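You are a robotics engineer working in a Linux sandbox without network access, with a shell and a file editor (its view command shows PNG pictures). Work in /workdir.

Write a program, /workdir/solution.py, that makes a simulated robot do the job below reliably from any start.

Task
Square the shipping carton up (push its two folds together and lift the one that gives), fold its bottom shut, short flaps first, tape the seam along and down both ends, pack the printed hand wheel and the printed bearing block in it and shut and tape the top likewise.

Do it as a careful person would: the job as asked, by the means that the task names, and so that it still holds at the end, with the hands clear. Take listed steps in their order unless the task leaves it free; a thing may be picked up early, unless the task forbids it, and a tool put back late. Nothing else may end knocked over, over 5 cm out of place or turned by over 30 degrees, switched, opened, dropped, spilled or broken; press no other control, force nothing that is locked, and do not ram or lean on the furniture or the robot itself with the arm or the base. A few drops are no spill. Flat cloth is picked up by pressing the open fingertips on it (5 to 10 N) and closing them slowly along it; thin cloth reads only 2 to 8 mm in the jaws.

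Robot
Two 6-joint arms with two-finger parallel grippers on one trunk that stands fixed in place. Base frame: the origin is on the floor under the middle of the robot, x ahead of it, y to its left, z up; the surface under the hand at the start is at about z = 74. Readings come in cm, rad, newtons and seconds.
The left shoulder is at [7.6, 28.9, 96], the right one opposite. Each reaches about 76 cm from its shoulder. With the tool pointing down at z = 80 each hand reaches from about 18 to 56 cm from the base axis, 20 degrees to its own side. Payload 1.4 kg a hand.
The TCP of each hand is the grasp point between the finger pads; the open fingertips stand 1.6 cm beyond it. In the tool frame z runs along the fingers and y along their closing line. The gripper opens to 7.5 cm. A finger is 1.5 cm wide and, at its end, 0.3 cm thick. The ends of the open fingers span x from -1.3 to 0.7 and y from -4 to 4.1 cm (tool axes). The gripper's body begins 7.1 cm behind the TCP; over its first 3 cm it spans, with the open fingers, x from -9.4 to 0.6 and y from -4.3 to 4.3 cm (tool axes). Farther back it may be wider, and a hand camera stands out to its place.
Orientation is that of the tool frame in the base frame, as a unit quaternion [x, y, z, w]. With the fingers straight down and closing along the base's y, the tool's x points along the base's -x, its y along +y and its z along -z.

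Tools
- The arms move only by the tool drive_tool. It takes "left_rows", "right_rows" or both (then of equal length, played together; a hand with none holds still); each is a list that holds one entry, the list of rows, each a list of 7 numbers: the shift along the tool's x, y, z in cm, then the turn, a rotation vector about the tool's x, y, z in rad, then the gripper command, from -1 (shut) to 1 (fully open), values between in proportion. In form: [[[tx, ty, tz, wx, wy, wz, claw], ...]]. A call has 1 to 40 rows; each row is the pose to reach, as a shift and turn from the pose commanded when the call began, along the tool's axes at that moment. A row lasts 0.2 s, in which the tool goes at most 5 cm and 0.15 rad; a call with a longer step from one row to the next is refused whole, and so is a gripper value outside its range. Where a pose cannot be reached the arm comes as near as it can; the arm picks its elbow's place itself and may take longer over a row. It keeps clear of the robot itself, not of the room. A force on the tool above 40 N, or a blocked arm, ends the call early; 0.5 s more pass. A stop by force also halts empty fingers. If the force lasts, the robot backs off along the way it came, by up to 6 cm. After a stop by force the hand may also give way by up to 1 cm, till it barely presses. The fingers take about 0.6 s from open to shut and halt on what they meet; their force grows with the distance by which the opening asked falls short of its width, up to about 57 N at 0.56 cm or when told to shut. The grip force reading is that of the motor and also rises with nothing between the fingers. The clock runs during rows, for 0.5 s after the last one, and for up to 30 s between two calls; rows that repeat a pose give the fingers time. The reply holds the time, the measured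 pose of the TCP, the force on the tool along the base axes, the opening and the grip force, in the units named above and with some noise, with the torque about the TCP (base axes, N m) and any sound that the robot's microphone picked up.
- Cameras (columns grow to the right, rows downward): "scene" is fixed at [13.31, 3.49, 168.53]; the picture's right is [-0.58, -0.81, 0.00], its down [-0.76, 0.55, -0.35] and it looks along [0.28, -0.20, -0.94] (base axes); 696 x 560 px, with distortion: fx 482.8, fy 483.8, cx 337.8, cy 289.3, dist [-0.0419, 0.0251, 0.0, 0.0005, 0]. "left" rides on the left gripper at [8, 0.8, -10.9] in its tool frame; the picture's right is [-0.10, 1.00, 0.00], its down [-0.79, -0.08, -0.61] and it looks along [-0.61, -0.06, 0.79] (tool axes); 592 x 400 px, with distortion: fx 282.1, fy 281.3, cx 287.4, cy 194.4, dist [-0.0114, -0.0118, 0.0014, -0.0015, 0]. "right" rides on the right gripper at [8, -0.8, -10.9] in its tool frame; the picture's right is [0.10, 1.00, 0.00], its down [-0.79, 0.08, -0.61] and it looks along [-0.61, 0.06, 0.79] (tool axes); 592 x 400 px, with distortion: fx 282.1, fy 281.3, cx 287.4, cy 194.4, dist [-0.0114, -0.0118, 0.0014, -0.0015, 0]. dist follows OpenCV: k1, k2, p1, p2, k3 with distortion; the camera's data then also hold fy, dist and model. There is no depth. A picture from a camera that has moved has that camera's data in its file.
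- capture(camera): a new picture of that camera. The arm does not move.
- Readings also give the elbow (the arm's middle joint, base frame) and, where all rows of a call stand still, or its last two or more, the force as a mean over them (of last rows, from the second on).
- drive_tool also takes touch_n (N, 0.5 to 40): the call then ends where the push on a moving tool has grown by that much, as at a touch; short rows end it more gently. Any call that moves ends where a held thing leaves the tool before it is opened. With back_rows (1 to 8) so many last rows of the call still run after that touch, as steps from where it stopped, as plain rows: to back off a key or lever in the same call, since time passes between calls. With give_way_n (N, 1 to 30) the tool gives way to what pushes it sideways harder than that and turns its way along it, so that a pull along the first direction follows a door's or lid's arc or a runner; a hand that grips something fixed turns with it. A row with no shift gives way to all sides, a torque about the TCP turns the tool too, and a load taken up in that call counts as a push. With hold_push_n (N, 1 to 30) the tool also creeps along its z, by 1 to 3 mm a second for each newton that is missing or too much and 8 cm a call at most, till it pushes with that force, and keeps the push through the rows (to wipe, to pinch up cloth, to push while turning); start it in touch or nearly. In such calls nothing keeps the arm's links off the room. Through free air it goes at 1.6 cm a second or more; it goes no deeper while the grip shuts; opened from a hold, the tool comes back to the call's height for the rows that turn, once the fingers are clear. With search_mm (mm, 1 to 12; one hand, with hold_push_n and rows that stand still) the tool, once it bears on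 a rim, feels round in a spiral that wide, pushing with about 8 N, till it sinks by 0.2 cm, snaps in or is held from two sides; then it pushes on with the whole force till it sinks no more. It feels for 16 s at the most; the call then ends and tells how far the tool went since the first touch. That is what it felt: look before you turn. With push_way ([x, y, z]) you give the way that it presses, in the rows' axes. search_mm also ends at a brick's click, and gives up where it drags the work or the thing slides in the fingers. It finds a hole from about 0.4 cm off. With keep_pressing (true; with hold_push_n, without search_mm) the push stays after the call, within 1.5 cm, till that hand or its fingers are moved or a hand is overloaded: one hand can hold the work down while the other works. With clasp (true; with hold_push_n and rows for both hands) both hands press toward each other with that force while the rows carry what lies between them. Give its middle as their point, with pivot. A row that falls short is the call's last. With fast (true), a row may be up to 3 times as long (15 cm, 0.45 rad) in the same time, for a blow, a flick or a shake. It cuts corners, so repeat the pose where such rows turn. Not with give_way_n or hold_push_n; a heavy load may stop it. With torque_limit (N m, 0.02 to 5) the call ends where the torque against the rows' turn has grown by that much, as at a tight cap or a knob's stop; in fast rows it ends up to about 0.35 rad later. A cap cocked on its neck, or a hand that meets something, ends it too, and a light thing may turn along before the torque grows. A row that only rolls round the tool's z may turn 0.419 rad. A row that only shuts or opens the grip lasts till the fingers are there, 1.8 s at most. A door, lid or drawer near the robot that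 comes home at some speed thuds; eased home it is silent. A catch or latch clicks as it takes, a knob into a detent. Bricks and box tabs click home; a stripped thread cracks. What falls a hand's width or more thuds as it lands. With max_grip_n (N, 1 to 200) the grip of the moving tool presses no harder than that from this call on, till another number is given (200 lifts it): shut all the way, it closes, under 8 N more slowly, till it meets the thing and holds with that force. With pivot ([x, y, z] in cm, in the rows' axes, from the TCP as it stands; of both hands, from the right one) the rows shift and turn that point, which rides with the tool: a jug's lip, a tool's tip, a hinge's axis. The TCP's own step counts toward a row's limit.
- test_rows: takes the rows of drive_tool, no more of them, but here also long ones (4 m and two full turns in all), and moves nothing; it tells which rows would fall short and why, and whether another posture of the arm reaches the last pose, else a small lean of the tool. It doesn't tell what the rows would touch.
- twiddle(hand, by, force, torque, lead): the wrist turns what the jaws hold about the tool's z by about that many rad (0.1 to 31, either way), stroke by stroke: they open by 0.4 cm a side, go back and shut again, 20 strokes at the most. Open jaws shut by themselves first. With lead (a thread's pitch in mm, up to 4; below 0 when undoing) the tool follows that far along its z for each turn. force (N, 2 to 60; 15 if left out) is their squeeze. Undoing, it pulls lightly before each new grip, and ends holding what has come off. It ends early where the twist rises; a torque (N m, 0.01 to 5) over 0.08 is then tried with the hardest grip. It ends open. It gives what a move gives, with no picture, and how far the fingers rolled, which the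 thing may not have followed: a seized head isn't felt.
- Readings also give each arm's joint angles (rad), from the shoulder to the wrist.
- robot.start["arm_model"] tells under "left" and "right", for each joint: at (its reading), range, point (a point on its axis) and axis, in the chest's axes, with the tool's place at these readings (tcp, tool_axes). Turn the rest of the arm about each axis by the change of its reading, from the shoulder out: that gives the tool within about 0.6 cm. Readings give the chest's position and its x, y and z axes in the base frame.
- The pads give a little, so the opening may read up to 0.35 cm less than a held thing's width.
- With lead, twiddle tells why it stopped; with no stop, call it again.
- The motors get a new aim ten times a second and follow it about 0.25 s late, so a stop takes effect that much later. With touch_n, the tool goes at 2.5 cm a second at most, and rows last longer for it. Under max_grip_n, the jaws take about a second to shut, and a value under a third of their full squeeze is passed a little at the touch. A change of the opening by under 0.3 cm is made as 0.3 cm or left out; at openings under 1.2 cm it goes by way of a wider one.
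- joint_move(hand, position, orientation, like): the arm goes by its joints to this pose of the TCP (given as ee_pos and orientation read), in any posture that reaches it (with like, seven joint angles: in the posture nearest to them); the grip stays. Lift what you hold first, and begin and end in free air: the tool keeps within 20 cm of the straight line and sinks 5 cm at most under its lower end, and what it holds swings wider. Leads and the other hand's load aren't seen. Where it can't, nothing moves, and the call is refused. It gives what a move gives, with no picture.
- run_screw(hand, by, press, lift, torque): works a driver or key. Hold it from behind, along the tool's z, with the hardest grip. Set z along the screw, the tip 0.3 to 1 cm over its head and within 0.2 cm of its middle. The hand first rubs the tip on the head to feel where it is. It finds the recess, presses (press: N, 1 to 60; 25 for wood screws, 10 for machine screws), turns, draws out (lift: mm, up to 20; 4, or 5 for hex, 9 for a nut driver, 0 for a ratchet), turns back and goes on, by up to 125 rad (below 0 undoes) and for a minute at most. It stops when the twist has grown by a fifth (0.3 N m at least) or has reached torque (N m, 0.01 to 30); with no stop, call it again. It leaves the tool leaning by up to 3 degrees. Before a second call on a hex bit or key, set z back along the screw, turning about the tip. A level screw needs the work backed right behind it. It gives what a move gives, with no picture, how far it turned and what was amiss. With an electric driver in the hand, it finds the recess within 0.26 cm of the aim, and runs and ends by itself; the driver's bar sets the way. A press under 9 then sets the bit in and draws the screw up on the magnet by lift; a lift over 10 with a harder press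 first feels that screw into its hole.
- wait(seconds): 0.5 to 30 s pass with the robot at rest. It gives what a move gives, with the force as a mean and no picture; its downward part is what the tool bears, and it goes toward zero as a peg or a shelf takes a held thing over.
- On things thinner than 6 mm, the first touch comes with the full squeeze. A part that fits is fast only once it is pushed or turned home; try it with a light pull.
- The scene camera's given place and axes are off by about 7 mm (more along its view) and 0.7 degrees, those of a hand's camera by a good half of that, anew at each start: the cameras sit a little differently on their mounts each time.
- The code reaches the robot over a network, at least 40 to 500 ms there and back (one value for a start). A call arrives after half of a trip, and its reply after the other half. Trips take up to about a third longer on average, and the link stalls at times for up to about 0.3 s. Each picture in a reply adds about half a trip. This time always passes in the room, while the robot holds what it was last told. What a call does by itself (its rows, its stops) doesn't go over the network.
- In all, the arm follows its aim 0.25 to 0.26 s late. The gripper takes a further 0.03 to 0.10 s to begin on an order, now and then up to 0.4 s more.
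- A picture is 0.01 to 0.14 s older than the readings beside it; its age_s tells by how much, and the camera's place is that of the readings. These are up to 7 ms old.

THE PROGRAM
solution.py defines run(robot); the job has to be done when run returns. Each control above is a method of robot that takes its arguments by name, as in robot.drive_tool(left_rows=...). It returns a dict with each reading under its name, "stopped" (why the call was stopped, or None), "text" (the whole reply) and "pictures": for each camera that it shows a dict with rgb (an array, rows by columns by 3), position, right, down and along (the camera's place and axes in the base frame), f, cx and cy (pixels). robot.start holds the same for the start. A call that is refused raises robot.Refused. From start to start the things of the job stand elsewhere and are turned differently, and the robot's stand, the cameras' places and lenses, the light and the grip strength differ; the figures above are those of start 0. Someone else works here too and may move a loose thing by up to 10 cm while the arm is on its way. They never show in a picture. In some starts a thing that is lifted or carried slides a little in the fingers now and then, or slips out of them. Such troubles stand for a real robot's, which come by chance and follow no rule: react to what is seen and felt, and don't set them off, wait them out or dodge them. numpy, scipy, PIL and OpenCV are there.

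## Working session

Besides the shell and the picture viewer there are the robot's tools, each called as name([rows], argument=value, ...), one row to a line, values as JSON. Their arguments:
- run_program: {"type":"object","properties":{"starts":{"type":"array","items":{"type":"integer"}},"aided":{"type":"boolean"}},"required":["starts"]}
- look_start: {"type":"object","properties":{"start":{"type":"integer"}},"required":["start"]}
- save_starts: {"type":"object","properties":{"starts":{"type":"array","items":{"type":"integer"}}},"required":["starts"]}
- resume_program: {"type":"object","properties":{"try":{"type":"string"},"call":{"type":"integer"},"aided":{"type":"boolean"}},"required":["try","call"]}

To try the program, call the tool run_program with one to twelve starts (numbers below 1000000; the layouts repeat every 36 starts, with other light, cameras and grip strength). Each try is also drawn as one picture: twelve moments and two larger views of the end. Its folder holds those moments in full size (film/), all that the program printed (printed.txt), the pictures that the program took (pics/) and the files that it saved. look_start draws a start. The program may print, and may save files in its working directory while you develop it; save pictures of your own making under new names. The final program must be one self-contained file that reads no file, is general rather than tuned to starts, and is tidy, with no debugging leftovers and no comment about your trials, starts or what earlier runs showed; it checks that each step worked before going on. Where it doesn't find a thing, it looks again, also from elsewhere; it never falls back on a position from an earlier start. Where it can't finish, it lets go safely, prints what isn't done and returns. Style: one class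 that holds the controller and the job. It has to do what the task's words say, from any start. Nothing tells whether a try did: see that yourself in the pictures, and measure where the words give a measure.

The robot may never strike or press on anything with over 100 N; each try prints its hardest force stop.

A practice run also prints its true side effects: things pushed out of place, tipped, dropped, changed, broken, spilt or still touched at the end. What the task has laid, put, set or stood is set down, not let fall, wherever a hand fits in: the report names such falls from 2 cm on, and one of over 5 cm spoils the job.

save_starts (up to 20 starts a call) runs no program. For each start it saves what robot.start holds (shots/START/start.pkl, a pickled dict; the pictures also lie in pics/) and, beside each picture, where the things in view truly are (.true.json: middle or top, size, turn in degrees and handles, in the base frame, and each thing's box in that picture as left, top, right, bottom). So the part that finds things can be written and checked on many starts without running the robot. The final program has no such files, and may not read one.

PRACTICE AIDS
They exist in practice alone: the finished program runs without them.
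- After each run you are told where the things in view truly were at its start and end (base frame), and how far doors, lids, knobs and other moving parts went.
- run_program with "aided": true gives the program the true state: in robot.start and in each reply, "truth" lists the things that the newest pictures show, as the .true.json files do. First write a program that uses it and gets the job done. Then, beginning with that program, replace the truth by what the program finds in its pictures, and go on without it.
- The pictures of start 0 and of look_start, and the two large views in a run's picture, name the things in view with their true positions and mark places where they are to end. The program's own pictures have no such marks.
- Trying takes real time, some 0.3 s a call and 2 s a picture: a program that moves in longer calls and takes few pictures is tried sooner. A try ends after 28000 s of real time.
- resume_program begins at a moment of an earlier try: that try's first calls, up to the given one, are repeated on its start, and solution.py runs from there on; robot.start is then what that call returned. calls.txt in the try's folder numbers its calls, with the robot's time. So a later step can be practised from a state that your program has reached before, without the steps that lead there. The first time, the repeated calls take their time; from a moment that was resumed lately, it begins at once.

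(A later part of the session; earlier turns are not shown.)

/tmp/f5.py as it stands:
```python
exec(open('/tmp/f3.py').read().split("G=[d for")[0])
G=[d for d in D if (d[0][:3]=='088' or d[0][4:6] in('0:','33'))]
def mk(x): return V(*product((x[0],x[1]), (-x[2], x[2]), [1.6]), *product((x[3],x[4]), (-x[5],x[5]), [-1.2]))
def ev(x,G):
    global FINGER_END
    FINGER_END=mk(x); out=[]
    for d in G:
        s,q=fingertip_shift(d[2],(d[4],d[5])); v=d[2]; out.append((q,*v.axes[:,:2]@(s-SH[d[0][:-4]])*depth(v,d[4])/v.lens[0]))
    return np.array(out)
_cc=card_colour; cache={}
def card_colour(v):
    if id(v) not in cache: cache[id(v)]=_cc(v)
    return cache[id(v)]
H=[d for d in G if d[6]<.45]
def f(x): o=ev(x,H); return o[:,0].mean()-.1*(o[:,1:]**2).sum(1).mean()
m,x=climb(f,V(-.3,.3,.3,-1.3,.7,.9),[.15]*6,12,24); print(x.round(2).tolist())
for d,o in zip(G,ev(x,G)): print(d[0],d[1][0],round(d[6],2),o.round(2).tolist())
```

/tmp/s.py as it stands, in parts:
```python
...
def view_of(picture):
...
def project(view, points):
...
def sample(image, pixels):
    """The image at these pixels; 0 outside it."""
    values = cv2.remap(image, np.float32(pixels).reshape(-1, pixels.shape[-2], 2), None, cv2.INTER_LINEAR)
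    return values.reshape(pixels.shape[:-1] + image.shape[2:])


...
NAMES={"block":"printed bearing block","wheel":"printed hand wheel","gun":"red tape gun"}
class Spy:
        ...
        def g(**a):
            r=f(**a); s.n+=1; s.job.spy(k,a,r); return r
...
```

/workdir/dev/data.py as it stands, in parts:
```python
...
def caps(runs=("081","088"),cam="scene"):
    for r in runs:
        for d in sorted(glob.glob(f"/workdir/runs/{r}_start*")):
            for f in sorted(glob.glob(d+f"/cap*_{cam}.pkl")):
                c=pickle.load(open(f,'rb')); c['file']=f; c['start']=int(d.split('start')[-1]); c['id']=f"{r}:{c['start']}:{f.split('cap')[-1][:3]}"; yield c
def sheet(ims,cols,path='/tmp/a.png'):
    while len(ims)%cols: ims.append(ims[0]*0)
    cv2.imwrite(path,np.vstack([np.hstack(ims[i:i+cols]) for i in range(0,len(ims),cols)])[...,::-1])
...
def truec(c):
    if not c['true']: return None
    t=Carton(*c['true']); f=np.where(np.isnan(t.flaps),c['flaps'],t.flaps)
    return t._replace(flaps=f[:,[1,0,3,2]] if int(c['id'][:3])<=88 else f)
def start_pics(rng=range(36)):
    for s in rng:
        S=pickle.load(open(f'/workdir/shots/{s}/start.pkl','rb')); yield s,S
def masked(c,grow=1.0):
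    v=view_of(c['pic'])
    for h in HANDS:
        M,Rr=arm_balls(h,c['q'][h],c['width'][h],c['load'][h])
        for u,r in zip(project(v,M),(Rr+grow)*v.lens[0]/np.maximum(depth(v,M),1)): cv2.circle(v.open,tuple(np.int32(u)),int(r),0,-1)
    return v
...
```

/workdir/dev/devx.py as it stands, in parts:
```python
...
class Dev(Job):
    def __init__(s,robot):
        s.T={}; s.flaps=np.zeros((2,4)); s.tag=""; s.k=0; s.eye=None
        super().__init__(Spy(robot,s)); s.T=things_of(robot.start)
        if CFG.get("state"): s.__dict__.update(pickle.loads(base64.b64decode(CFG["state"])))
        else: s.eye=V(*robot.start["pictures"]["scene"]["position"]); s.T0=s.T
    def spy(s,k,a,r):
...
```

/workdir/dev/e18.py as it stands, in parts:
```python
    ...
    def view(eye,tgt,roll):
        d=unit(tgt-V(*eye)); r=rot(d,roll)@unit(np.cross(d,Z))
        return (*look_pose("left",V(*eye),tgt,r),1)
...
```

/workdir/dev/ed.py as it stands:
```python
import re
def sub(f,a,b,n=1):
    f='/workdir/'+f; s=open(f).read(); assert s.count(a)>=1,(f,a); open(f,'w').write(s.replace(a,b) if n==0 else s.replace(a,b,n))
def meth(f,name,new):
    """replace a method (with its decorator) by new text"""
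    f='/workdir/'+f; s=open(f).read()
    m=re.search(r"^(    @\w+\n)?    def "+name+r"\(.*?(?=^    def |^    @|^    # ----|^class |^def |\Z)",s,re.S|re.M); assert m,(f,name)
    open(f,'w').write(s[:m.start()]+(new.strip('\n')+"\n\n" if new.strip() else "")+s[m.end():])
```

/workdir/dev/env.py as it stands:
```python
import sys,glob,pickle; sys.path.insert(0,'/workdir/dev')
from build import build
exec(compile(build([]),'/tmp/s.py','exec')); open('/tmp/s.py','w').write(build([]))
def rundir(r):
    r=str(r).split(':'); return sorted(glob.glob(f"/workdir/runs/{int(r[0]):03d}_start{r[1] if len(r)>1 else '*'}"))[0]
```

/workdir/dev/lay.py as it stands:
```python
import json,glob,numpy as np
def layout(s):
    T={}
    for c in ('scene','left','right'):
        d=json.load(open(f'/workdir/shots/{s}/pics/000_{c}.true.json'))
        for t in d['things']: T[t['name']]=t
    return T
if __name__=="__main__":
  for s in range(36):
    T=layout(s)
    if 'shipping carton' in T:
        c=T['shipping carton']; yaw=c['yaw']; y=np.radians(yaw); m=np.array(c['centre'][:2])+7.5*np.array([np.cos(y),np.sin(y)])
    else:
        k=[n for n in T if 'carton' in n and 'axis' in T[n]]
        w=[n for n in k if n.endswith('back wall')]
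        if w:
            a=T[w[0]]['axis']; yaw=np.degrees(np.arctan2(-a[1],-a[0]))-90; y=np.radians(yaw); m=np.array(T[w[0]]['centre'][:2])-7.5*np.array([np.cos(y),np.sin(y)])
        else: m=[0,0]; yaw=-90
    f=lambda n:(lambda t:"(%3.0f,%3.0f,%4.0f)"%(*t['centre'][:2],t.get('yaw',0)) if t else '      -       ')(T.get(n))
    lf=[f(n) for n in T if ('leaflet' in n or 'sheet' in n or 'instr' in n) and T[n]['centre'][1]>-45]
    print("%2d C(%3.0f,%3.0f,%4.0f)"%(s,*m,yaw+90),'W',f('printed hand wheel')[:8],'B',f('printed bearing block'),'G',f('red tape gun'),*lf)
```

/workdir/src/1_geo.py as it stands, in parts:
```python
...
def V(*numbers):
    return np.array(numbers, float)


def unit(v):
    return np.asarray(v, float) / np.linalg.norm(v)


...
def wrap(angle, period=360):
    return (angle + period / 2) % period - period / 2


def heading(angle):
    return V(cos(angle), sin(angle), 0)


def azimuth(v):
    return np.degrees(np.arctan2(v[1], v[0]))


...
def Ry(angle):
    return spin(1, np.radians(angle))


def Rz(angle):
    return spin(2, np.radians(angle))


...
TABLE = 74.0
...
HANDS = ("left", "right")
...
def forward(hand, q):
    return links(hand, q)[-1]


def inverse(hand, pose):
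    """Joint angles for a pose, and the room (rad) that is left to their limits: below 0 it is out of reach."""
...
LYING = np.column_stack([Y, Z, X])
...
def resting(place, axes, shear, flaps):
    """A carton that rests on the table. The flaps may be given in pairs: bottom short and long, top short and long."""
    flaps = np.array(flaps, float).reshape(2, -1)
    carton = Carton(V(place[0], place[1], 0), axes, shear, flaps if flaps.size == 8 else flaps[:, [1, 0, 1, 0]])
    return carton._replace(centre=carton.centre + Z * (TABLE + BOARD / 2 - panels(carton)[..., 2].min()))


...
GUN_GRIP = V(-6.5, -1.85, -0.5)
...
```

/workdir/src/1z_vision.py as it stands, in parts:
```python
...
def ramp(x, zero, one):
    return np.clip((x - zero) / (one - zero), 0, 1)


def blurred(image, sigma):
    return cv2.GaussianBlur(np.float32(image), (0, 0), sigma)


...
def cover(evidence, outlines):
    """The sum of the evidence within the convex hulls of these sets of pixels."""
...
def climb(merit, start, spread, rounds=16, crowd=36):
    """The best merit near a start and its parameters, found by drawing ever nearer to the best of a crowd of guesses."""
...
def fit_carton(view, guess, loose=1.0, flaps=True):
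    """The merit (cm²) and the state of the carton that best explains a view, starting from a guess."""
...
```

```bash
cd /workdir && cat > /tmp/f6.py <<'EOF'
exec(open('/tmp/f5.py').read().split("def f(x)")[0])
for x in ((-.3,.3,.3,-1.3,.7,.9),(-.3,.5,.2,-1.8,.8,1.),(0,.7,.15,-2,.9,1.),(-.5,.7,.1,-2,.8,1.1),(-.01,1.19,.07,-2.28,.96,.94)):
    o=ev(V(*x),H); T=np.array([e@d[5] for e,d in zip(o[:,1:],H)]); print(x,o[:,0].mean().round(2),'mean',o[:,1:].mean(0).round(2).tolist(),'sd',o[:,1:].std(0).round(2).tolist(),'tool',T.mean(0).round(2).tolist(),T.std(0).round(2).tolist())
for d in H: print(d[0],d[1][0],d[4],d[5][:,2].round(2).tolist(),d[2].eye,(d[7]['read'][d[1]][0]-d[4]).round(2).tolist())
EOF
python3 /tmp/f6.py
```

```text
(-0.3, 0.3, 0.3, -1.3, 0.7, 0.9) 0.75 mean [0.04, -0.3, 0.09] sd [0.29, 0.37, 0.18] tool [0.08, -0.17, -0.26] [0.21, 0.25, 0.38]
(-0.3, 0.5, 0.2, -1.8, 0.8, 1.0) 0.8 mean [0.06, -0.34, 0.12] sd [0.28, 0.37, 0.16] tool [0.06, -0.2, -0.29] [0.21, 0.25, 0.37]
(0, 0.7, 0.15, -2, 0.9, 1.0) 0.81 mean [0.13, -0.28, 0.13] sd [0.27, 0.36, 0.15] tool [0.01, -0.22, -0.22] [0.2, 0.25, 0.38]
(-0.5, 0.7, 0.1, -2, 0.8, 1.1) 0.82 mean [0.0, -0.38, 0.13] sd [0.27, 0.36, 0.15] tool [0.09, -0.19, -0.35] [0.19, 0.24, 0.36]
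(-0.01, 1.19, 0.07, -2.28, 0.96, 0.94) 0.83 mean [0.14, -0.36, 0.19] sd [0.25, 0.32, 0.12] tool [-0.02, -0.28, -0.29] [0.2, 0.22, 0.33]
081:0:010 r [ 35.8 -27.2  81.5] [0.21, 0.79, -0.58] [ 13.3   3.5 168.5] [0.0, 0.02, -0.02]
081:33:010 r [35.8 -9.7 81.6] [0.41, 0.71, -0.57] [ 16.4  25.  165.1] [0.05, 0.01, -0.03]
088:11:010 r [ 53.9 -25.8  81.4] [0.58, 0.58, -0.57] [ 30.4  25.9 177.6] [-0.03, 0.01, -0.0]
088:12:010 r [ 47.6 -16.5  81.4] [0.21, 0.79, -0.57] [ 17.9  16.7 167. ] [-0.02, -0.01, 0.01]
088:17:012 r [ 41.7 -34.7  81.3] [0.58, 0.58, -0.57] [-24.6  46.6 187.4] [0.01, -0.01, 0.01]
088:2:005 l [37.7  1.3 81.2] [0.71, 0.41, -0.58] [  8.6  62.5 161.7] [0.02, 0.02, 0.03]
088:2:010 r [40.  -9.6 81.2] [0.71, 0.41, -0.58] [  8.6  62.5 161.7] [0.01, 0.01, 0.04]
088:20:010 r [ 53.4 -25.6  81.5] [0.41, 0.71, -0.57] [ 17.6  18.3 178.4] [0.03, 0.03, -0.02]
088:27:010 r [ 40.8 -18.8  81.5] [0.21, 0.79, -0.57] [ -2.9  18.6 216.5] [0.01, -0.01, -0.01]
088:4:006 l [39.4  0.1 81.3] [0.71, 0.41, -0.57] [  7.6  59.7 130.4] [-0.02, 0.06, 0.03]
088:4:011 r [ 39.9 -10.   81.9] [0.58, 0.33, -0.74] [  7.6  59.7 130.4] [-0.06, -0.02, -0.04]
088:7:012 r [31.3 -9.  81.3] [0.41, 0.71, -0.58] [  9.9  30.4 180.3] [0.0, 0.03, 0.02]
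```

```bash
cd /workdir && cat > /tmp/f7.py <<'EOF'
exec(open('/workdir/dev/data.py').read())
SH=pickle.load(open('/workdir/dev/shifts.pkl','rb'))
rows=[]
cs=[c for c in caps(("088","081")) if c['k']==0 and c['carton'] is None and c['id'][:6] in('088:4:','081:33','088:11','088:2:')]
def rect(c,name,W,H,res,z):
    v=view_of(c['pic']); t=c['truth'][NAMES[name]]; g=np.dstack(np.meshgrid(np.arange(-W,W,res),-np.arange(-H,H,res)))
    P=V(*t['centre'][:2],z)+np.dstack([g,0*g[...,0]])@Rz(t['yaw']).T
    im=sample(c['pic']['rgb'],project(v,P)+SH[c['id'][:-4]]); im=np.clip(im*1.3,0,255).astype('u1')
    st=5 if name=='gun' else 1
    for x in range(-15,16,st):
        for y in range(-15,16,st): cv2.circle(im,(int((x+W)/res),int((H-y)/res)),1,(0,0,255),-1)
    return im
for c in cs[:4]:
    if NAMES['gun'] in c['truth']: rows.append(np.hstack([rect(c,'gun',18,8,.0625,78),rect(c,'block',4,4,.03125,75.5),rect(c,'wheel',4,4,.03125,75.5)])); print(c['id'],{n:(c['truth'][NAMES[n]]['centre'],c['truth'][NAMES[n]]['size']) for n in NAMES})
sheet(rows,1)
EOF
python3 /tmp/f7.py
```

```text
088:11:002 {'block': ([67.0, 3.2, 75.7], [7.2, 2.8, 3.4]), 'wheel': ([44.5, 3.3, 75.5], [5.1, 5.1, 3.0]), 'gun': ([58.9, -56.9, 76.9], [30.7, 12.5, 5.8])}
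088:2:002 {'block': ([36.4, 21.2, 75.7], [7.2, 2.8, 3.4]), 'wheel': ([60.6, 23.9, 75.5], [5.1, 5.1, 3.0]), 'gun': ([44.3, -34.9, 76.9], [30.7, 12.5, 5.8])}
088:4:002 {'block': ([44.9, 16.7, 75.7], [7.2, 2.8, 3.4]), 'wheel': ([36.5, 17.6, 75.5], [5.1, 5.1, 3.0]), 'gun': ([43.6, -39.4, 76.9], [30.7, 12.5, 5.8])}
081:33:002 {'block': ([46.0, 24.4, 75.7], [7.2, 2.8, 3.4]), 'wheel': ([36.1, 21.6, 75.5], [5.1, 5.1, 3.0]), 'gun': ([38.7, -41.5, 76.9], [30.7, 12.5, 5.8])}
```

View /tmp/a.png

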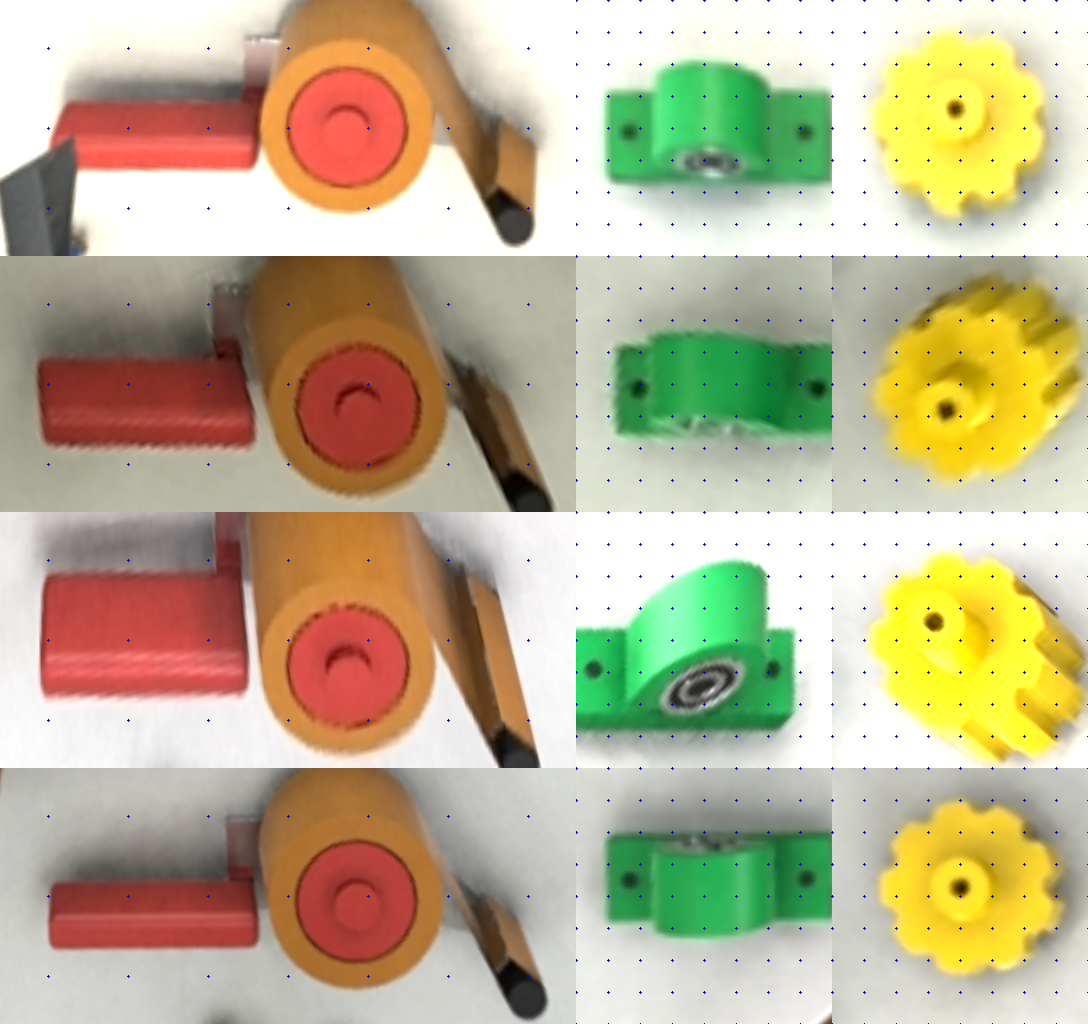

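```bash
cd /workdir && cat > /tmp/f8.py <<'EOF'
exec(open('/workdir/dev/data.py').read())
ims=[]
for s,S in start_pics([1,3,5,8,10,13,15,17,19,22,28,35]):
    pic=S['pictures']['scene']; v=view_of(pic)
    g=np.dstack(np.meshgrid(np.arange(50,-85,-.4),np.arange(105,10,-.4)))[...,::-1]
    im=sample(pic['rgb'],project(v,np.dstack([g,0*g[...,0]+74]))); im=np.clip(im*1.2,0,255).astype('u1'); cv2.putText(im,str(s),(2,14),0,.5,(255,0,255),2); ims.append(im)
sheet(ims,3)
EOF
python3 /tmp/f8.py
```

```text
(no output)
```

View /tmp/a.png

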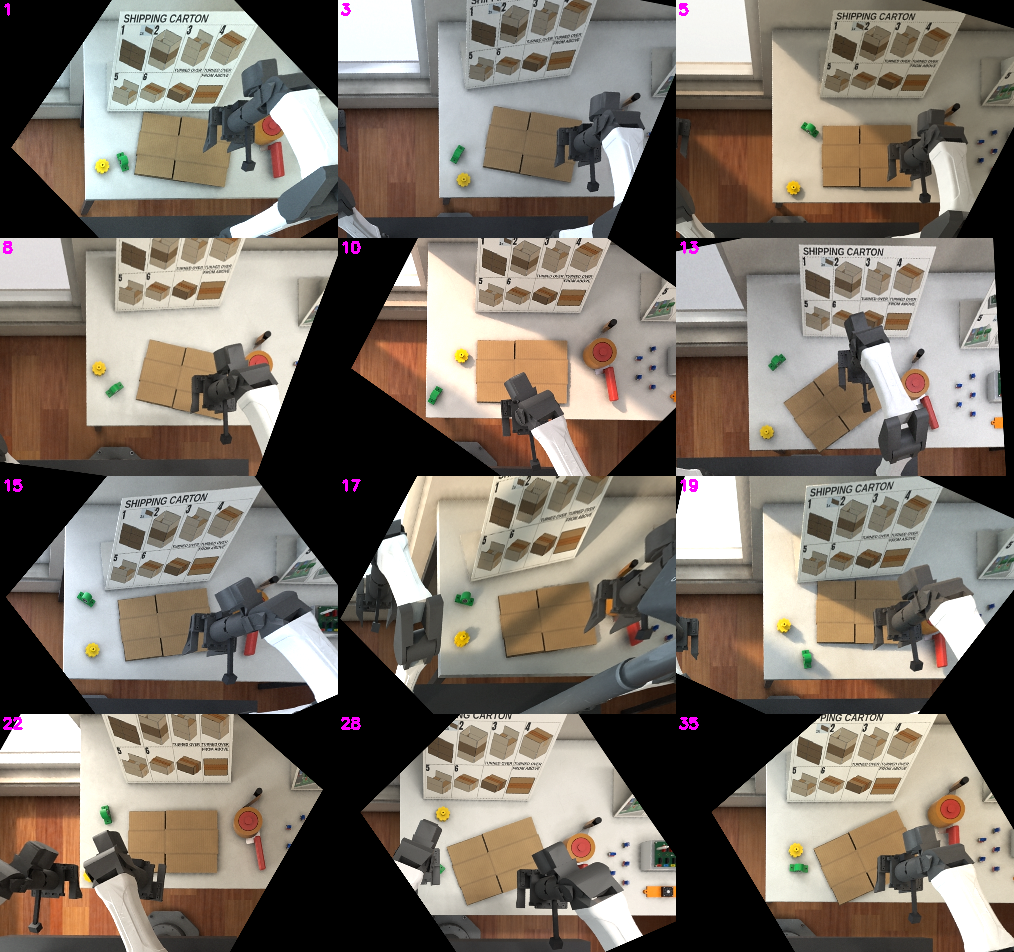

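```bash
cd /workdir && cat > /tmp/f9.py <<'EOF'
exec(open('/workdir/dev/data.py').read())
SH=pickle.load(open('/workdir/dev/shifts.pkl','rb'))
ims=[];seen=set()
for c in caps(("088","081")):
    t=c['truth'].get('carton leaflet')
    if c['k']>3 or not t or c['start'] in seen or c['carton'] is not None: continue
    seen.add(c['start']); print(c['id'],t)
    v=view_of(c['pic']); up=unit(V(.5,0,1)); g=np.dstack(np.meshgrid(np.arange(24,-24,-.1),np.arange(17,-17,-.1)))
    yaw=wrap(t['yaw'],90)
    P=V(*t['centre'])+(g[...,:1]*Y+g[...,1:]*up)@Rz(yaw).T
    im=sample(c['pic']['rgb'],project(v,P)+SH[c['id'][:-4]]); im=np.clip(im*1.2,0,255).astype('u1')
    for x in range(-20,21,5):
        for y in range(-15,16,5): cv2.circle(im,(int((24-x)*10),int((17-y)*10)),2,(0,0,255),-1)
    ims.append(im)
    if len(ims)==4: break
sheet(ims,2)
EOF
python3 /tmp/f9.py
```

```text
088:4:002 {'name': 'carton leaflet', 'centre': [76.5, -12.0, 87.3], 'size': [42.0, 19.3, 26.5], 'yaw': -91.0, 'tilt': 0, 'foot_top_z': [74.0, 100.5]}
088:7:003 {'name': 'carton leaflet', 'centre': [71.6, -20.0, 87.3], 'size': [42.0, 19.3, 26.5], 'yaw': -90.0, 'tilt': 0, 'foot_top_z': [74.0, 100.5]}
```

View /tmp/a.png

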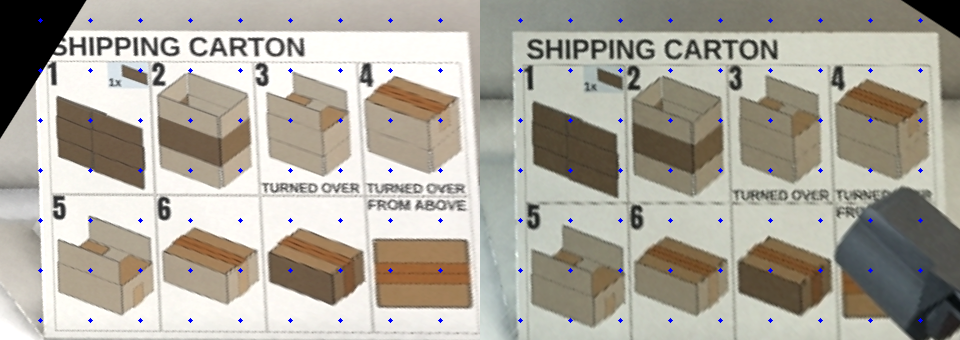

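```bash
cd /workdir && cat >> src/1z_vision.py <<'EOF'
def hued(view, share):
    """From -1 to 1, for a colour that each pixel has to this share. Dark pixels say little."""
    return np.float32((share - (1 - share) * (0.2 + 0.8 * ramp(view.bright, -1.6, -0.8))) * view.open)


def green(view):
    return hued(view, ramp(-view.red, 0.15, 0.35) * ramp(view.yellow, -0.1, 0.1))


def yellow(view):
    return hued(view, ramp(view.yellow - 1.5 * np.abs(view.red), 0.2, 0.45))


def red(view):
    return hued(view, ramp(view.red - np.abs(view.yellow), 0.2, 0.45))


def red_or_orange(view):
    return hued(view, ramp(2 * view.red + np.maximum(view.yellow, 0), 0.7, 1.0) * ramp(view.red, 0.2, 0.3))


def brick(xs, ys, zs):
    return V(*product(xs, ys, zs))


def drum(x, y, radius, zs):
    return V(*[V(x, y, z) + radius * heading(angle) for angle in range(0, 360, 24) for z in zs])


# How things look: colours, each with the convex bodies that have it, from the table under the thing's middle.
HANDLE, LEAN = brick((-15.3, -2.3), (-3, -0.7), (1.1, 4.5)), 26.6
LOOKS = {
    "block": [(green, [brick((-3.6, 3.6), (-1.4, 1.4), (0, 0.8)), drum(0, 1.7, 1.7, (-1.4, 1.4))[:, [0, 2, 1]]])],
    "wheel": [(yellow, [drum(0, 0, 2.5, (0, 1.8)), drum(0, 0, 0.9, (1.8, 3))])],
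    "gun": [(red, [HANDLE, drum(3.6, 0.75, 3.7, (5.5,))]), (red_or_orange, [HANDLE, drum(3.6, 0.75, 5.4, (0.5, 5.4))])],
    "flat carton": [(card_colour, [brick((x, x + 12.4), (y, y + 12.2), (0.6,)) for x in (-12.4, 0) for y in (-18.3, -6.1, 6.1)])],
    "leaflet": [(card_colour, [brick((0,), (y - 4.2, y + 4.2), zs) @ Ry(LEAN).T
                               for y in (-15.4, -5.1, 5.1, 15.4) for zs in ((3, 10), (15.5, 23.5))])]}


def spot(view, name, low, high, yaws):
    """Looks for a thing between two corners of the table. Gives the share of it that shows, its place and its yaw."""
    looks = [(colour(view), bodies) for colour, bodies in LOOKS[name]]
    size = np.ptp(np.vstack(looks[0][1]), axis=0).max()
    step = 0.6 + size / 30
    places = V(*product(np.arange(low[0], high[0], step), np.arange(low[1], high[1], step), [TABLE]))
    probes = [np.vstack([body.mean(0) + share * (body[::len(body) // 9 + 1] - body.mean(0)) for body in bodies for share in (0.3, 0.75)])
              for _, bodies in looks]
    scores = [sum(sample(evidence, project(view, places[:, None] + points @ Rz(yaw).T)).mean(1)
                  for (evidence, _), points in zip(looks, probes)) for yaw in yaws]
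    turn, place = np.unravel_index(np.argmax(scores), np.shape(scores))

    def merit(x, looks=looks):
        return sum(cover(evidence, [project(view, V(x[0], x[1], TABLE) + body @ Rz(x[2]).T) for body in bodies])
                   for evidence, bodies in looks)
    best, x = climb(merit, V(*places[place, :2], yaws[turn]), (step, step, np.ptp(yaws[:2]) / 2), 12, 24)
    return best / max(merit(x, [(view.open * 0 + 1, bodies) for _, bodies in looks]), 30), V(x[0], x[1], TABLE), x[2]


def table_edges(view):
    """The near edge's x and the left edge's y, where the grey top gives way to the floor."""
    warm = view.red + view.yellow
    top = ramp(np.abs(warm), 0.25, 0.15) * ramp(view.bright, -1.1, -0.7)
    floor = np.maximum(ramp(view.red - 0.5 * view.yellow, 0.1, 0.18) * ramp(view.yellow, 0.05, 0.15), ramp(view.bright, -0.9, -1.3))
    xs, ys = np.arange(12, 60, 0.25), np.arange(-70, 45, 0.25)
    pixels = project(view, V(*product(xs, ys, [TABLE])).reshape(len(xs), -1, 3))
    top, floor = (sample(np.float32(image * view.open), pixels) for image in (top, floor))
    near = (floor[:-6] * top[6:]).sum(1) + (floor[:-6] * top[3:-3]).sum(1)
    edge = xs[np.argmax(near * (xs[:-6] < 42)) + 2]
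    left = ((floor[:, 6:] * top[:, :-6]).T + (floor[:, 6:] * top[:, 3:-3]).T) @ (xs > edge)
    return edge, ys[np.argmax(left * (ys[:-6] > 0)) + 4]


EOF
cat > dev/ts.py <<'EOF'
exec(open('/workdir/dev/data.py').read())
import multiprocessing as mp,time,json
cv2.setNumThreads(1)
E=pickle.load(open('/workdir/dev/edges.pkl','rb')); E.update({4:(23.5,26),12:(30.2,30),17:(25.2,9),28:(24.5,20),33:(19.7,30)})
def job(s):
    S=pickle.load(open(f'/workdir/shots/{s}/start.pkl','rb')); T=layout(s)
    q={h:inverse(h,(V(*S[h+'_ee_pos']),Rot.from_quat(S[h+'_orientation']).as_matrix()))[0] for h in HANDS}
    v=masked(dict(pic=S['pictures']['scene'],q=q,width={h:7.5 for h in HANDS},load={h:None for h in HANDS}))
    t0=time.time(); e=table_edges(v); o=f"{s:2d} e{e[0]-E[s%36][0]:+.1f} s{e[1]-E[s%36][1]:+.1f}"
    m,p,yaw=spot(v,"flat carton",(e[0]+5,-45),(65,e[1]-8),range(-90,90,10)); o+=f" C {m:.2f}"
    cv2.fillConvexPoly(v.open,cv2.convexHull(np.int32(project(v,p+np.vstack(LOOKS["flat carton"][0][1])*1.03@Rz(yaw).T))),0)
    for n in NAMES:
        m,p,yaw=spot(v,n,(e[0],-75),(e[0]+48,e[1]),{"gun":range(-180,180,15),"block":range(-90,90,20),"wheel":[0]}[n]); t=T.get(NAMES[n])
        o+=f" {n[0]} {m:.2f}"+(f" {np.linalg.norm(p[:2]-t['centre'][:2]):.1f} {wrap(yaw-t['yaw'],180)*(n!='wheel'):.0f}" if t else " -")
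    m,p,yaw=spot(v,"leaflet",(e[0]+20,-50),(e[0]+60,15),range(-16,17,8)); t=T.get('carton leaflet')
    o+=f" L {m:.2f} {p[0]-e[0]:.0f} {yaw:.0f}"+(f" {p[:2]-t['centre'][:2]+9.65*heading(t['yaw']+90)[:2]} {wrap(yaw-t['yaw'],90):.0f}" if t else "")
    return o+f" {time.time()-t0:.0f}s"
from lay import layout
if __name__=="__main__":
    with mp.Pool(2) as p: print("\n".join(p.map(job,range(36))))
EOF
python3 dev/ts.py
```

```text
 0 e+0.0 s-0.5 C 0.83 b 0.03 3.5 -89 w 0.90 0.9 -0 g 0.29 40.2 81 L 0.03 49 -1 1s
 1 e+0.0 s-0.2 C 0.84 b 0.93 1.5 1 w 0.99 1.5 -0 g 0.44 2.0 2 L -0.01 24 7 [ -9.1 -15.7] 8 1s
 2 e-0.2 s-0.5 C 0.73 b 0.00 23.1 -58 w 1.00 1.2 0 g 0.22 1.7 5 L 0.06 35 5 [ 2.6 -1.6] 2 1s
 3 e+0.0 s+0.5 C 0.77 b 0.90 1.6 0 w 0.97 1.7 0 g 0.20 24.7 -21 L 0.11 47 10 1s
 4 e+0.2 s+2.5 C 0.72 b 0.69 2.6 -1 w 0.98 2.4 0 g 0.27 6.1 0 L 0.09 34 -38 1s
 5 e+0.2 s+0.8 C 0.77 b 0.71 1.9 -1 w 0.99 1.6 -0 g 0.28 31.4 65 L 0.04 43 3 1s
 6 e+0.0 s+0.5 C 0.84 b 0.87 1.4 1 w 0.91 1.4 0 g 0.24 2.9 -17 L 0.08 46 -1 1s
 7 e+0.0 s-0.5 C 0.95 b 0.94 0.1 -0 w 0.98 0.1 -0 g 0.78 0.4 -0 L 0.05 44 2 1s
 8 e+0.0 s+0.5 C 0.59 b 0.78 0.8 1 w 0.96 0.9 -0 g 0.38 39.7 69 L 0.18 48 5 1s
 9 e+0.0 s+0.5 C 0.78 b 0.88 3.1 -1 w 0.98 3.0 0 g 0.38 29.0 -3 L 0.11 37 -2 [-2.2 -0.6] 2 1s
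10 e-0.5 s-0.2 C 0.67 b 0.90 1.2 0 w 0.98 1.2 -0 g 0.83 - L -0.00 44 1 1s
11 e+0.0 s-0.2 C 0.91 b 0.80 1.0 -1 w 0.96 0.7 -0 g 0.45 - L -0.03 44 -2 1s
12 e-0.2 s-18.2 C 0.58 b 0.81 89.3 -29 w 0.51 95.1 -0 g 0.39 27.4 -63 L 0.13 41 15 1s
13 e-0.2 s+0.8 C 0.64 b 0.79 1.6 1 w 0.97 1.3 0 g 0.43 2.3 1 L 0.04 46 1 [2.1 1.2] 2 1s
14 e-0.2 s+0.5 C 0.64 b 0.85 0.7 2 w 0.98 0.6 0 g 0.27 5.4 -88 L 0.08 40 1 [ 1.7 -0.9] 2 1s
15 e-0.2 s+0.2 C 0.76 b 0.82 0.9 -1 w 0.98 0.7 0 g 0.20 - L -0.05 22 -16 [-16.9 -20.3] -22 1s
16 e-0.5 s+0.5 C 0.66 b 0.87 1.0 -0 w 0.97 1.2 -0 g 0.39 43.5 -8 L -0.06 42 -5 [ 1.6 -0.2] 2 1s
17 e-0.4 s+1.2 C 0.92 b 0.87 1.1 0 w 1.00 1.3 -0 g 0.58 - L 0.00 24 34 1s
18 e+0.0 s+0.2 C 0.69 b 0.94 0.2 -0 w 0.99 0.3 0 g 0.38 3.1 -42 L 0.08 45 -13 1s
19 e-0.2 s+0.5 C 0.67 b 0.92 0.7 0 w 0.98 0.6 0 g 0.28 0.4 0 L 0.00 15 3 [-25.8 -10.6] -2 1s
20 e+0.0 s-0.8 C 0.96 b 0.93 2.5 -0 w 0.99 3.0 -0 g 0.41 5.8 35 L -0.04 49 -0 1s
21 e-0.2 s-11.0 C 0.61 b 0.79 1.5 -0 w 0.98 1.0 -0 g 0.26 31.2 51 L -0.08 45 1 1s
22 e-0.2 s+0.2 C 0.85 b 0.74 1.6 -0 w 0.00 89.8 -0 g 0.79 - L -0.04 43 -0 1s
23 e+0.2 s-9.8 C 0.58 b -0.27 90.6 -73 w 0.00 96.8 0 g 0.22 1.3 -1 L 0.06 41 7 [1.2 0.5] 2 1s
24 e+0.0 s-0.8 C 0.54 b 0.80 0.5 0 w 0.97 0.5 -0 g 0.71 - L 0.00 43 2 1s
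25 e+0.0 s+0.5 C 0.69 b 0.83 0.6 -1 w 0.98 0.5 -0 g 0.51 - L 0.08 49 2 1s
26 e+0.0 s+0.5 C 0.72 b 0.84 0.8 -1 w 0.87 0.9 -0 g 0.53 70.5 13 L 0.09 44 0 1s
27 e+0.0 s+0.5 C 0.58 b 0.84 0.7 -1 w 0.98 0.7 -0 g 0.36 0.7 -1 L 0.04 44 2 1s
28 e+0.2 s+5.5 C 0.84 b 0.61 87.6 -67 w 0.97 0.5 0 g 0.20 0.0 12 L 0.01 60 7 1s
29 e+0.0 s+0.2 C 0.94 b 0.88 1.5 -0 w 0.97 1.7 -0 g 0.64 1.8 -0 L 0.18 45 -8 1s
30 e+0.0 s+0.5 C 0.63 b 0.93 0.7 0 w 0.97 0.7 0 g 0.75 - L -0.02 42 -16 1s
31 e-0.2 s+0.2 C 0.51 b -0.35 79.8 -37 w 0.02 1.1 -0 g 0.58 49.4 46 L 0.07 44 2 [ 2.3 -0.1] 2 1s
32 e+0.0 s+0.5 C 0.58 b 0.80 1.1 -0 w 0.95 1.2 0 g 0.15 - L 0.21 48 7 1s
33 e+0.1 s-24.2 C 0.59 b 0.00 102.8 -50 w 0.00 98.0 0 g 0.13 22.3 79 L 0.04 39 -8 [2.4 9.3] 2 1s
34 e+0.0 s+0.5 C 0.68 b 0.91 1.3 -0 w 0.98 1.2 0 g 0.37 - L 0.17 44 2 1s
35 e+0.0 s+0.5 C 0.72 b 0.90 1.0 -0 w 0.99 1.1 -0 g 0.64 - L 0.05 41 2 1s
```

```bash
cd /workdir && cat > /tmp/e.py <<'EOF'
exec(open('/workdir/dev/ed.py').read())
sub('src/1z_vision.py','''def brick(''','''def printed(view):
    """Small patches that are warmer in colour than what lies round them."""
    window = np.ones((int(view.lens[0] / 6),) * 2, np.uint8)
    return hued(view, ramp(cv2.morphologyEx(blurred(view.red + view.yellow, 2), cv2.MORPH_TOPHAT, window), 0.07, 0.15))


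def brick(''')
sub('src/1z_vision.py','''"leaflet": [(card_colour, [brick((0,), (y - 4.2, y + 4.2), zs) @ Ry(LEAN).T
                               for y in (-15.4, -5.1, 5.1, 15.4) for zs in ((3, 10), (15.5, 23.5))])]}''','''"leaflet": [(printed, [brick((0,), (y - 4.2, y + 4.2), zs) @ Ry(LEAN).T
                           for y in (-15.4, -5.1, 5.1, 15.4) for zs in ((3.5, 10.5), (16, 24))])]}''')
EOF
python3 /tmp/e.py; python3 dev/ts.py | sed 's/ e.* L / L /' | paste - - 
cat > /tmp/f10.py <<'EOF'
exec(open('/workdir/dev/ts.py').read().split("def job")[0])
SH=pickle.load(open('/workdir/dev/shifts.pkl','rb'))
from lay import layout
for c in caps(("081","088")):
    if c['k'] or c['carton'] is not None: continue
    v=masked(c); v=v._replace(lens=v.lens+V(0,0,*SH[c['id'][:-4]])); s=c['start']; T={**layout(s),**c['truth']}
    e=table_edges(v); o=f"{s:2d} e{e[0]-E[s%36][0]:+.1f} s{e[1]-E[s%36][1]:+.1f}"
    m,p,yaw=spot(v,"flat carton",(e[0]+5,-45),(65,e[1]-8),range(-90,90,10)); o+=f" C {m:.2f}"; t=truec(c)
    fs=[fit_carton(v,resting(p,Rz(yaw+f)@LYING,2,(0,0,0,0)),.4) for f in (0,180)]; b=max(fs,key=lambda f:f[0])
    if t: o+=f" {(b[1].centre-t.centre)[:2]} {wrap(azimuth(b[1].axes[:,2])-azimuth(t.axes[:,2])):.0f} d{abs(fs[0][0]-fs[1][0]):.0f}"
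    cv2.fillConvexPoly(v.open,cv2.convexHull(np.int32(project(v,p+np.vstack(LOOKS["flat carton"][0][1])*1.03@Rz(yaw).T))),0)
    for n in NAMES:
        m,p,yaw=spot(v,n,(e[0],-75),(e[0]+48,e[1]),{"gun":range(-180,180,15),"block":range(-90,90,20),"wheel":[0]}[n]); t=T.get(NAMES[n])
        o+=f" {n[0]} {m:.2f}"+(f" {np.linalg.norm(p[:2]-t['centre'][:2]):.1f} {wrap(yaw-t['yaw'],180)*(n!='wheel'):.0f}" if t else " -")
    m,p,yaw=spot(v,"leaflet",(e[0]+20,-50),(e[0]+60,15),range(-16,17,8)); t=T.get('carton leaflet')
    o+=f" L {m:.2f} {p[0]-e[0]:.0f} {yaw:.0f}"+(f" {p[:2]-t['centre'][:2]+9.65*heading(t['yaw']+90)[:2]} {wrap(yaw-t['yaw'],90):.0f}" if t else "")
    print(o)
EOF
python3 /tmp/f10.py
```

```text
 0 L 0.62 48 -1 1s	 1 L 0.72 36 2 [2.8 0.5] 3 1s
 2 L 0.69 35 5 [ 2.1 -1.1] 2 1s	 3 L 0.69 46 10 1s
 4 L 0.54 42 3 1s	 5 L 0.67 43 2 1s
 6 L 0.67 46 -2 1s	 7 L 0.68 43 2 1s
 8 L 0.67 47 5 1s	 9 L 0.70 37 -2 [-2.4 -0.4] 2 1s
10 L 0.70 44 1 1s	11 L 0.67 44 -3 1s
12 L 0.69 40 15 1s	13 L 0.62 46 1 [2.  1.2] 2 1s
14 L 0.63 40 1 [ 1.7 -0.8] 2 1s	15 L 0.71 39 8 [-0.4 -0.7] 2 1s
16 L 0.62 42 -5 [ 1.5 -0.1] 2 1s	17 L 0.63 43 15 1s
18 L 0.70 45 -13 1s	19 L 0.70 41 7 [ 0.5 -0.2] 2 1s
20 L 0.68 49 -0 1s	21 L 0.61 45 2 1s
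22 L 0.66 43 2 1s	23 L 0.64 40 8 [0.9 0.4] 3 1s
24 L 0.74 43 2 1s	25 L 0.69 49 3 1s
26 L 0.68 44 0 1s	27 L 0.73 44 2 1s
28 L 0.69 47 1 1s	29 L 0.68 44 -7 1s
30 L 0.67 42 -16 1s	31 L 0.68 44 2 [ 1.9 -0.1] 2 1s
32 L 0.71 47 7 1s	33 L 0.63 37 -7 [ 0.6 -1. ] 3 1s
34 L 0.72 44 2 1s	35 L 0.70 41 2 1s
 0 e+0.8 s-1.2 C 0.97 [ 0.1 -0.2] 0 d65 b 0.81 0.1 0 w 0.97 0.1 -0 g 0.77 0.4 0 L 0.67 48 -2
11 e+0.8 s+0.0 C 0.93 [ 0.1 -0.1] 0 d27 b 0.81 0.3 -0 w 0.96 0.2 -0 g 0.69 0.7 2 L 0.66 44 -4
17 e-1.7 s+1.8 C 0.96 [-0.  -0.1] 1 d61 b 0.87 0.7 1 w 1.00 0.3 -0 g 0.77 - L 0.73 42 15
27 e-0.5 s+1.0 C 0.96 [0.1 0. ] 0 d59 b 0.83 0.2 -0 w 0.98 0.0 -0 g 0.80 0.1 -0 L 0.70 44 2
33 e+0.1 s-0.2 C 0.95 [-0.1 -0.1] -0 d65 b 0.80 0.4 1 w 0.97 0.4 0 g 0.82 0.4 0 L 0.67 37 -7 [ 0.5 -0.3] 3
 7 e+0.0 s-0.5 C 0.95 b 0.93 0.1 -1 w 0.97 0.1 -0 g 0.78 0.4 -0 L 0.68 43 2
 7 e+0.0 s-0.5 C 0.95 [ 0.1 -0.1] 0 d73 b 0.94 0.1 -0 w 0.98 0.1 -0 g 0.64 0.3 1 L 0.65 43 3 [ 1.  -0.3] 3
11 e+0.8 s+0.0 C 0.93 [ 0.2 -0.2] 0 d29 b 0.81 0.3 -1 w 0.96 0.3 -0 g 0.69 0.6 2 L 0.67 44 -3
12 e-0.9 s+0.2 C 0.96 [0.1 0. ] 1 d64 b 0.78 0.3 0 w 0.98 0.3 -0 g 0.76 0.3 0 L 0.69 40 15
17 e-1.4 s+1.8 C 0.96 [ 0.4 -0.2] 1 d65 b 0.87 0.3 0 w 1.00 0.1 -0 g 0.78 - L 0.73 43 14
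 2 e-1.2 s+0.2 C 1.00 [ 0.1 -0.4] -0 d104 b 0.92 0.4 -0 w 1.00 0.3 0 g 0.83 0.4 -0 L 0.69 35 5 [ 1.1 -0.2] 2
20 e-0.8 s+1.8 C 0.97 [-0.1 -0.3] 0 d61 b 0.92 0.1 -0 w 0.98 0.1 -0 g 0.83 0.3 0 L 0.69 48 -0
27 e-0.5 s+1.0 C 0.96 [ 0.1 -0.1] 0 d60 b 0.84 0.1 -1 w 0.98 0.0 -0 g 0.80 0.1 -0 L 0.70 44 2
 4 e+0.2 s+1.0 C 0.99 [-0.2 -0.2] -0 d113 b 0.77 0.4 1 w 1.00 0.4 0 g 0.79 0.7 2 L 0.66 43 1 [0.2 0.2] 2
 7 e+0.0 s-0.5 C 0.95 b 0.94 0.1 -0 w 0.98 0.2 -0 g 0.78 0.4 -1 L 0.68 43 2
 7 e+0.0 s-0.5 C 0.95 [ 0.1 -0.1] 0 d73 b 0.94 0.1 -0 w 0.98 0.2 -0 g 0.64 0.3 -0 L 0.65 43 3 [ 1.  -0.4] 3
```

```bash
cd /workdir && cat > /tmp/f11.py <<'EOF'
exec(open('/workdir/dev/ts.py').read().split("def job")[0])
def job(c):
    h=c['h']; v=view_of(c['pic']); (p0,R0),(p1,R1)=c['read'][h],forward(h,c['q'][h]); M=R1@R0.T
    v=v._replace(eye=p1+M@(v.eye-p0),axes=M@v.axes)
    n=min(c['things'],key=lambda n:np.linalg.norm((c['things'][n][0]+(Rz(c['things'][n][1])@GUN_GRIP if n=='gun' else 0)-p1)[:2])); t=c['truth'].get(NAMES[n]); g=c['things'][n][0]
    if not t: return c['id']+' no truth'
    m,p,yaw=spot(v,n,g[:2]-12,g[:2]+12,{"gun":range(-180,180,15),"block":range(-90,90,20),"wheel":[0]}[n])
    e=p[:2]-t['centre'][:2]
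    if n=='gun': e=(p+Rz(yaw)@GUN_GRIP-V(*t['centre'])-Rz(t['yaw'])@GUN_GRIP)@Rz(yaw); e=e[:2]
    return f"{c['id'][4:]} {h[0]} k{c['k']} {n[0]} {m:.2f} {e} {wrap(yaw-t['yaw'],180)*(n!='wheel'):.0f}"
cs=[dict(c,h=h) for h in HANDS for c in caps(("088",),h) if c['k']>0]
with mp.Pool(2) as p: r=p.map(job,cs)
for i in range(0,len(r),3): print(" | ".join(r[i:i+3]))
EOF
python3 /tmp/f11.py
```

```text
11:014 l k2 w 0.98 [ 0.1 -0.8] -0 | 12:014 l k2 b 0.78 [0.1 0.9] 4 | 12:250 l k13 b 0.81 [-0.4  0.8] 2
12:259 l k14 w 0.99 [-0.6  0.7] -0 | 17:025 l k2 w 0.99 [ 0.3 -0.7] -0 | 2:014 l k2 w 0.98 [ 0.3 -0.2] 0
2:023 l k2 b 0.92 [-0.4 -0.3] 2 | 2:261 l k13 b 0.89 [-0.1 -0.4] 1 | 2:270 l k14 w 0.99 [ 0.  -0.2] -0
20:023 l k2 b 0.97 [-0.3 -0.9] -3 | 20:269 l k13 b 0.97 [ 0.1 -0.6] -1 | 27:014 l k2 b 0.81 [-0.1  0.2] 8
27:023 l k2 w 0.98 [-0.5  0.5] -0 | 4:015 l k2 b 0.70 [0.1 0.2] -1 | 4:017 l k2 b 0.84 [0.4 0.3] -1
4:026 l k2 w 0.94 [-0.5  0.4] 0 | 7:016 l k2 b 0.95 [ 0.2 -0.6] 1 | 7:025 l k2 w 0.99 [-0.5 -1.2] -0
7:041 l k2 w 0.97 [-0.5 -0.9] 0 | 11:124 r k9 g 0.77 [ 0.9 -0.4] 1 | 11:133 r k10 g 0.49 [0.4 0.6] 3
12:132 r k9 g 0.70 [ 0.1 -0.4] 2 | 12:141 r k10 g 0.52 [-0.7  0.3] 1 | 12:325 r k20 g 0.54 [-0.6  0.3] 1
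12:410 r k21 g 0.72 [-0.1 -0.4] 2 | 17:015 r k2 b 0.85 [ 0.5 -0.2] 5 | 17:135 r k9 g 0.76 [-0.4 -0.3] 3
17:144 r k10 g 0.83 [0.5 0.5] 4 | 17:253 r k13 b 0.88 [-0.4 -0.8] -0 | 17:255 r k13 b 0.84 [-0.2 -0.3] 4
17:264 r k14 w 0.97 [-0.3 -0.1] 0 | 17:329 r k20 g 0.85 [0.5 0.5] 4 | 17:412 r k21 g 0.72 [-0.9 -0.6] 3
2:136 r k9 g 0.86 [ 0.3 -0. ] -1 | 2:144 r k10 g 0.65 [-0.2 -0.3] -1 | 2:333 r k20 g 0.68 [-0.2 -0.3] -1
20:013 r k2 w 0.98 [0.2 0.7] -0 | 20:147 r k9 g 0.84 [ 0.4 -0.3] 3 | 20:156 r k10 g 0.70 [-0.7 -0.4] 4
20:279 r k14 w 0.96 [0.1 1.6] 0 | 20:344 r k20 g 0.71 [-0.5 -0.4] 4 | 20:430 r k21 g 0.85 [ 0.3 -0.2] 3
27:144 r k9 g 0.82 [ 0.1 -0.3] 0 | 27:153 r k10 g 0.73 [-0.5 -0.3] 1
```

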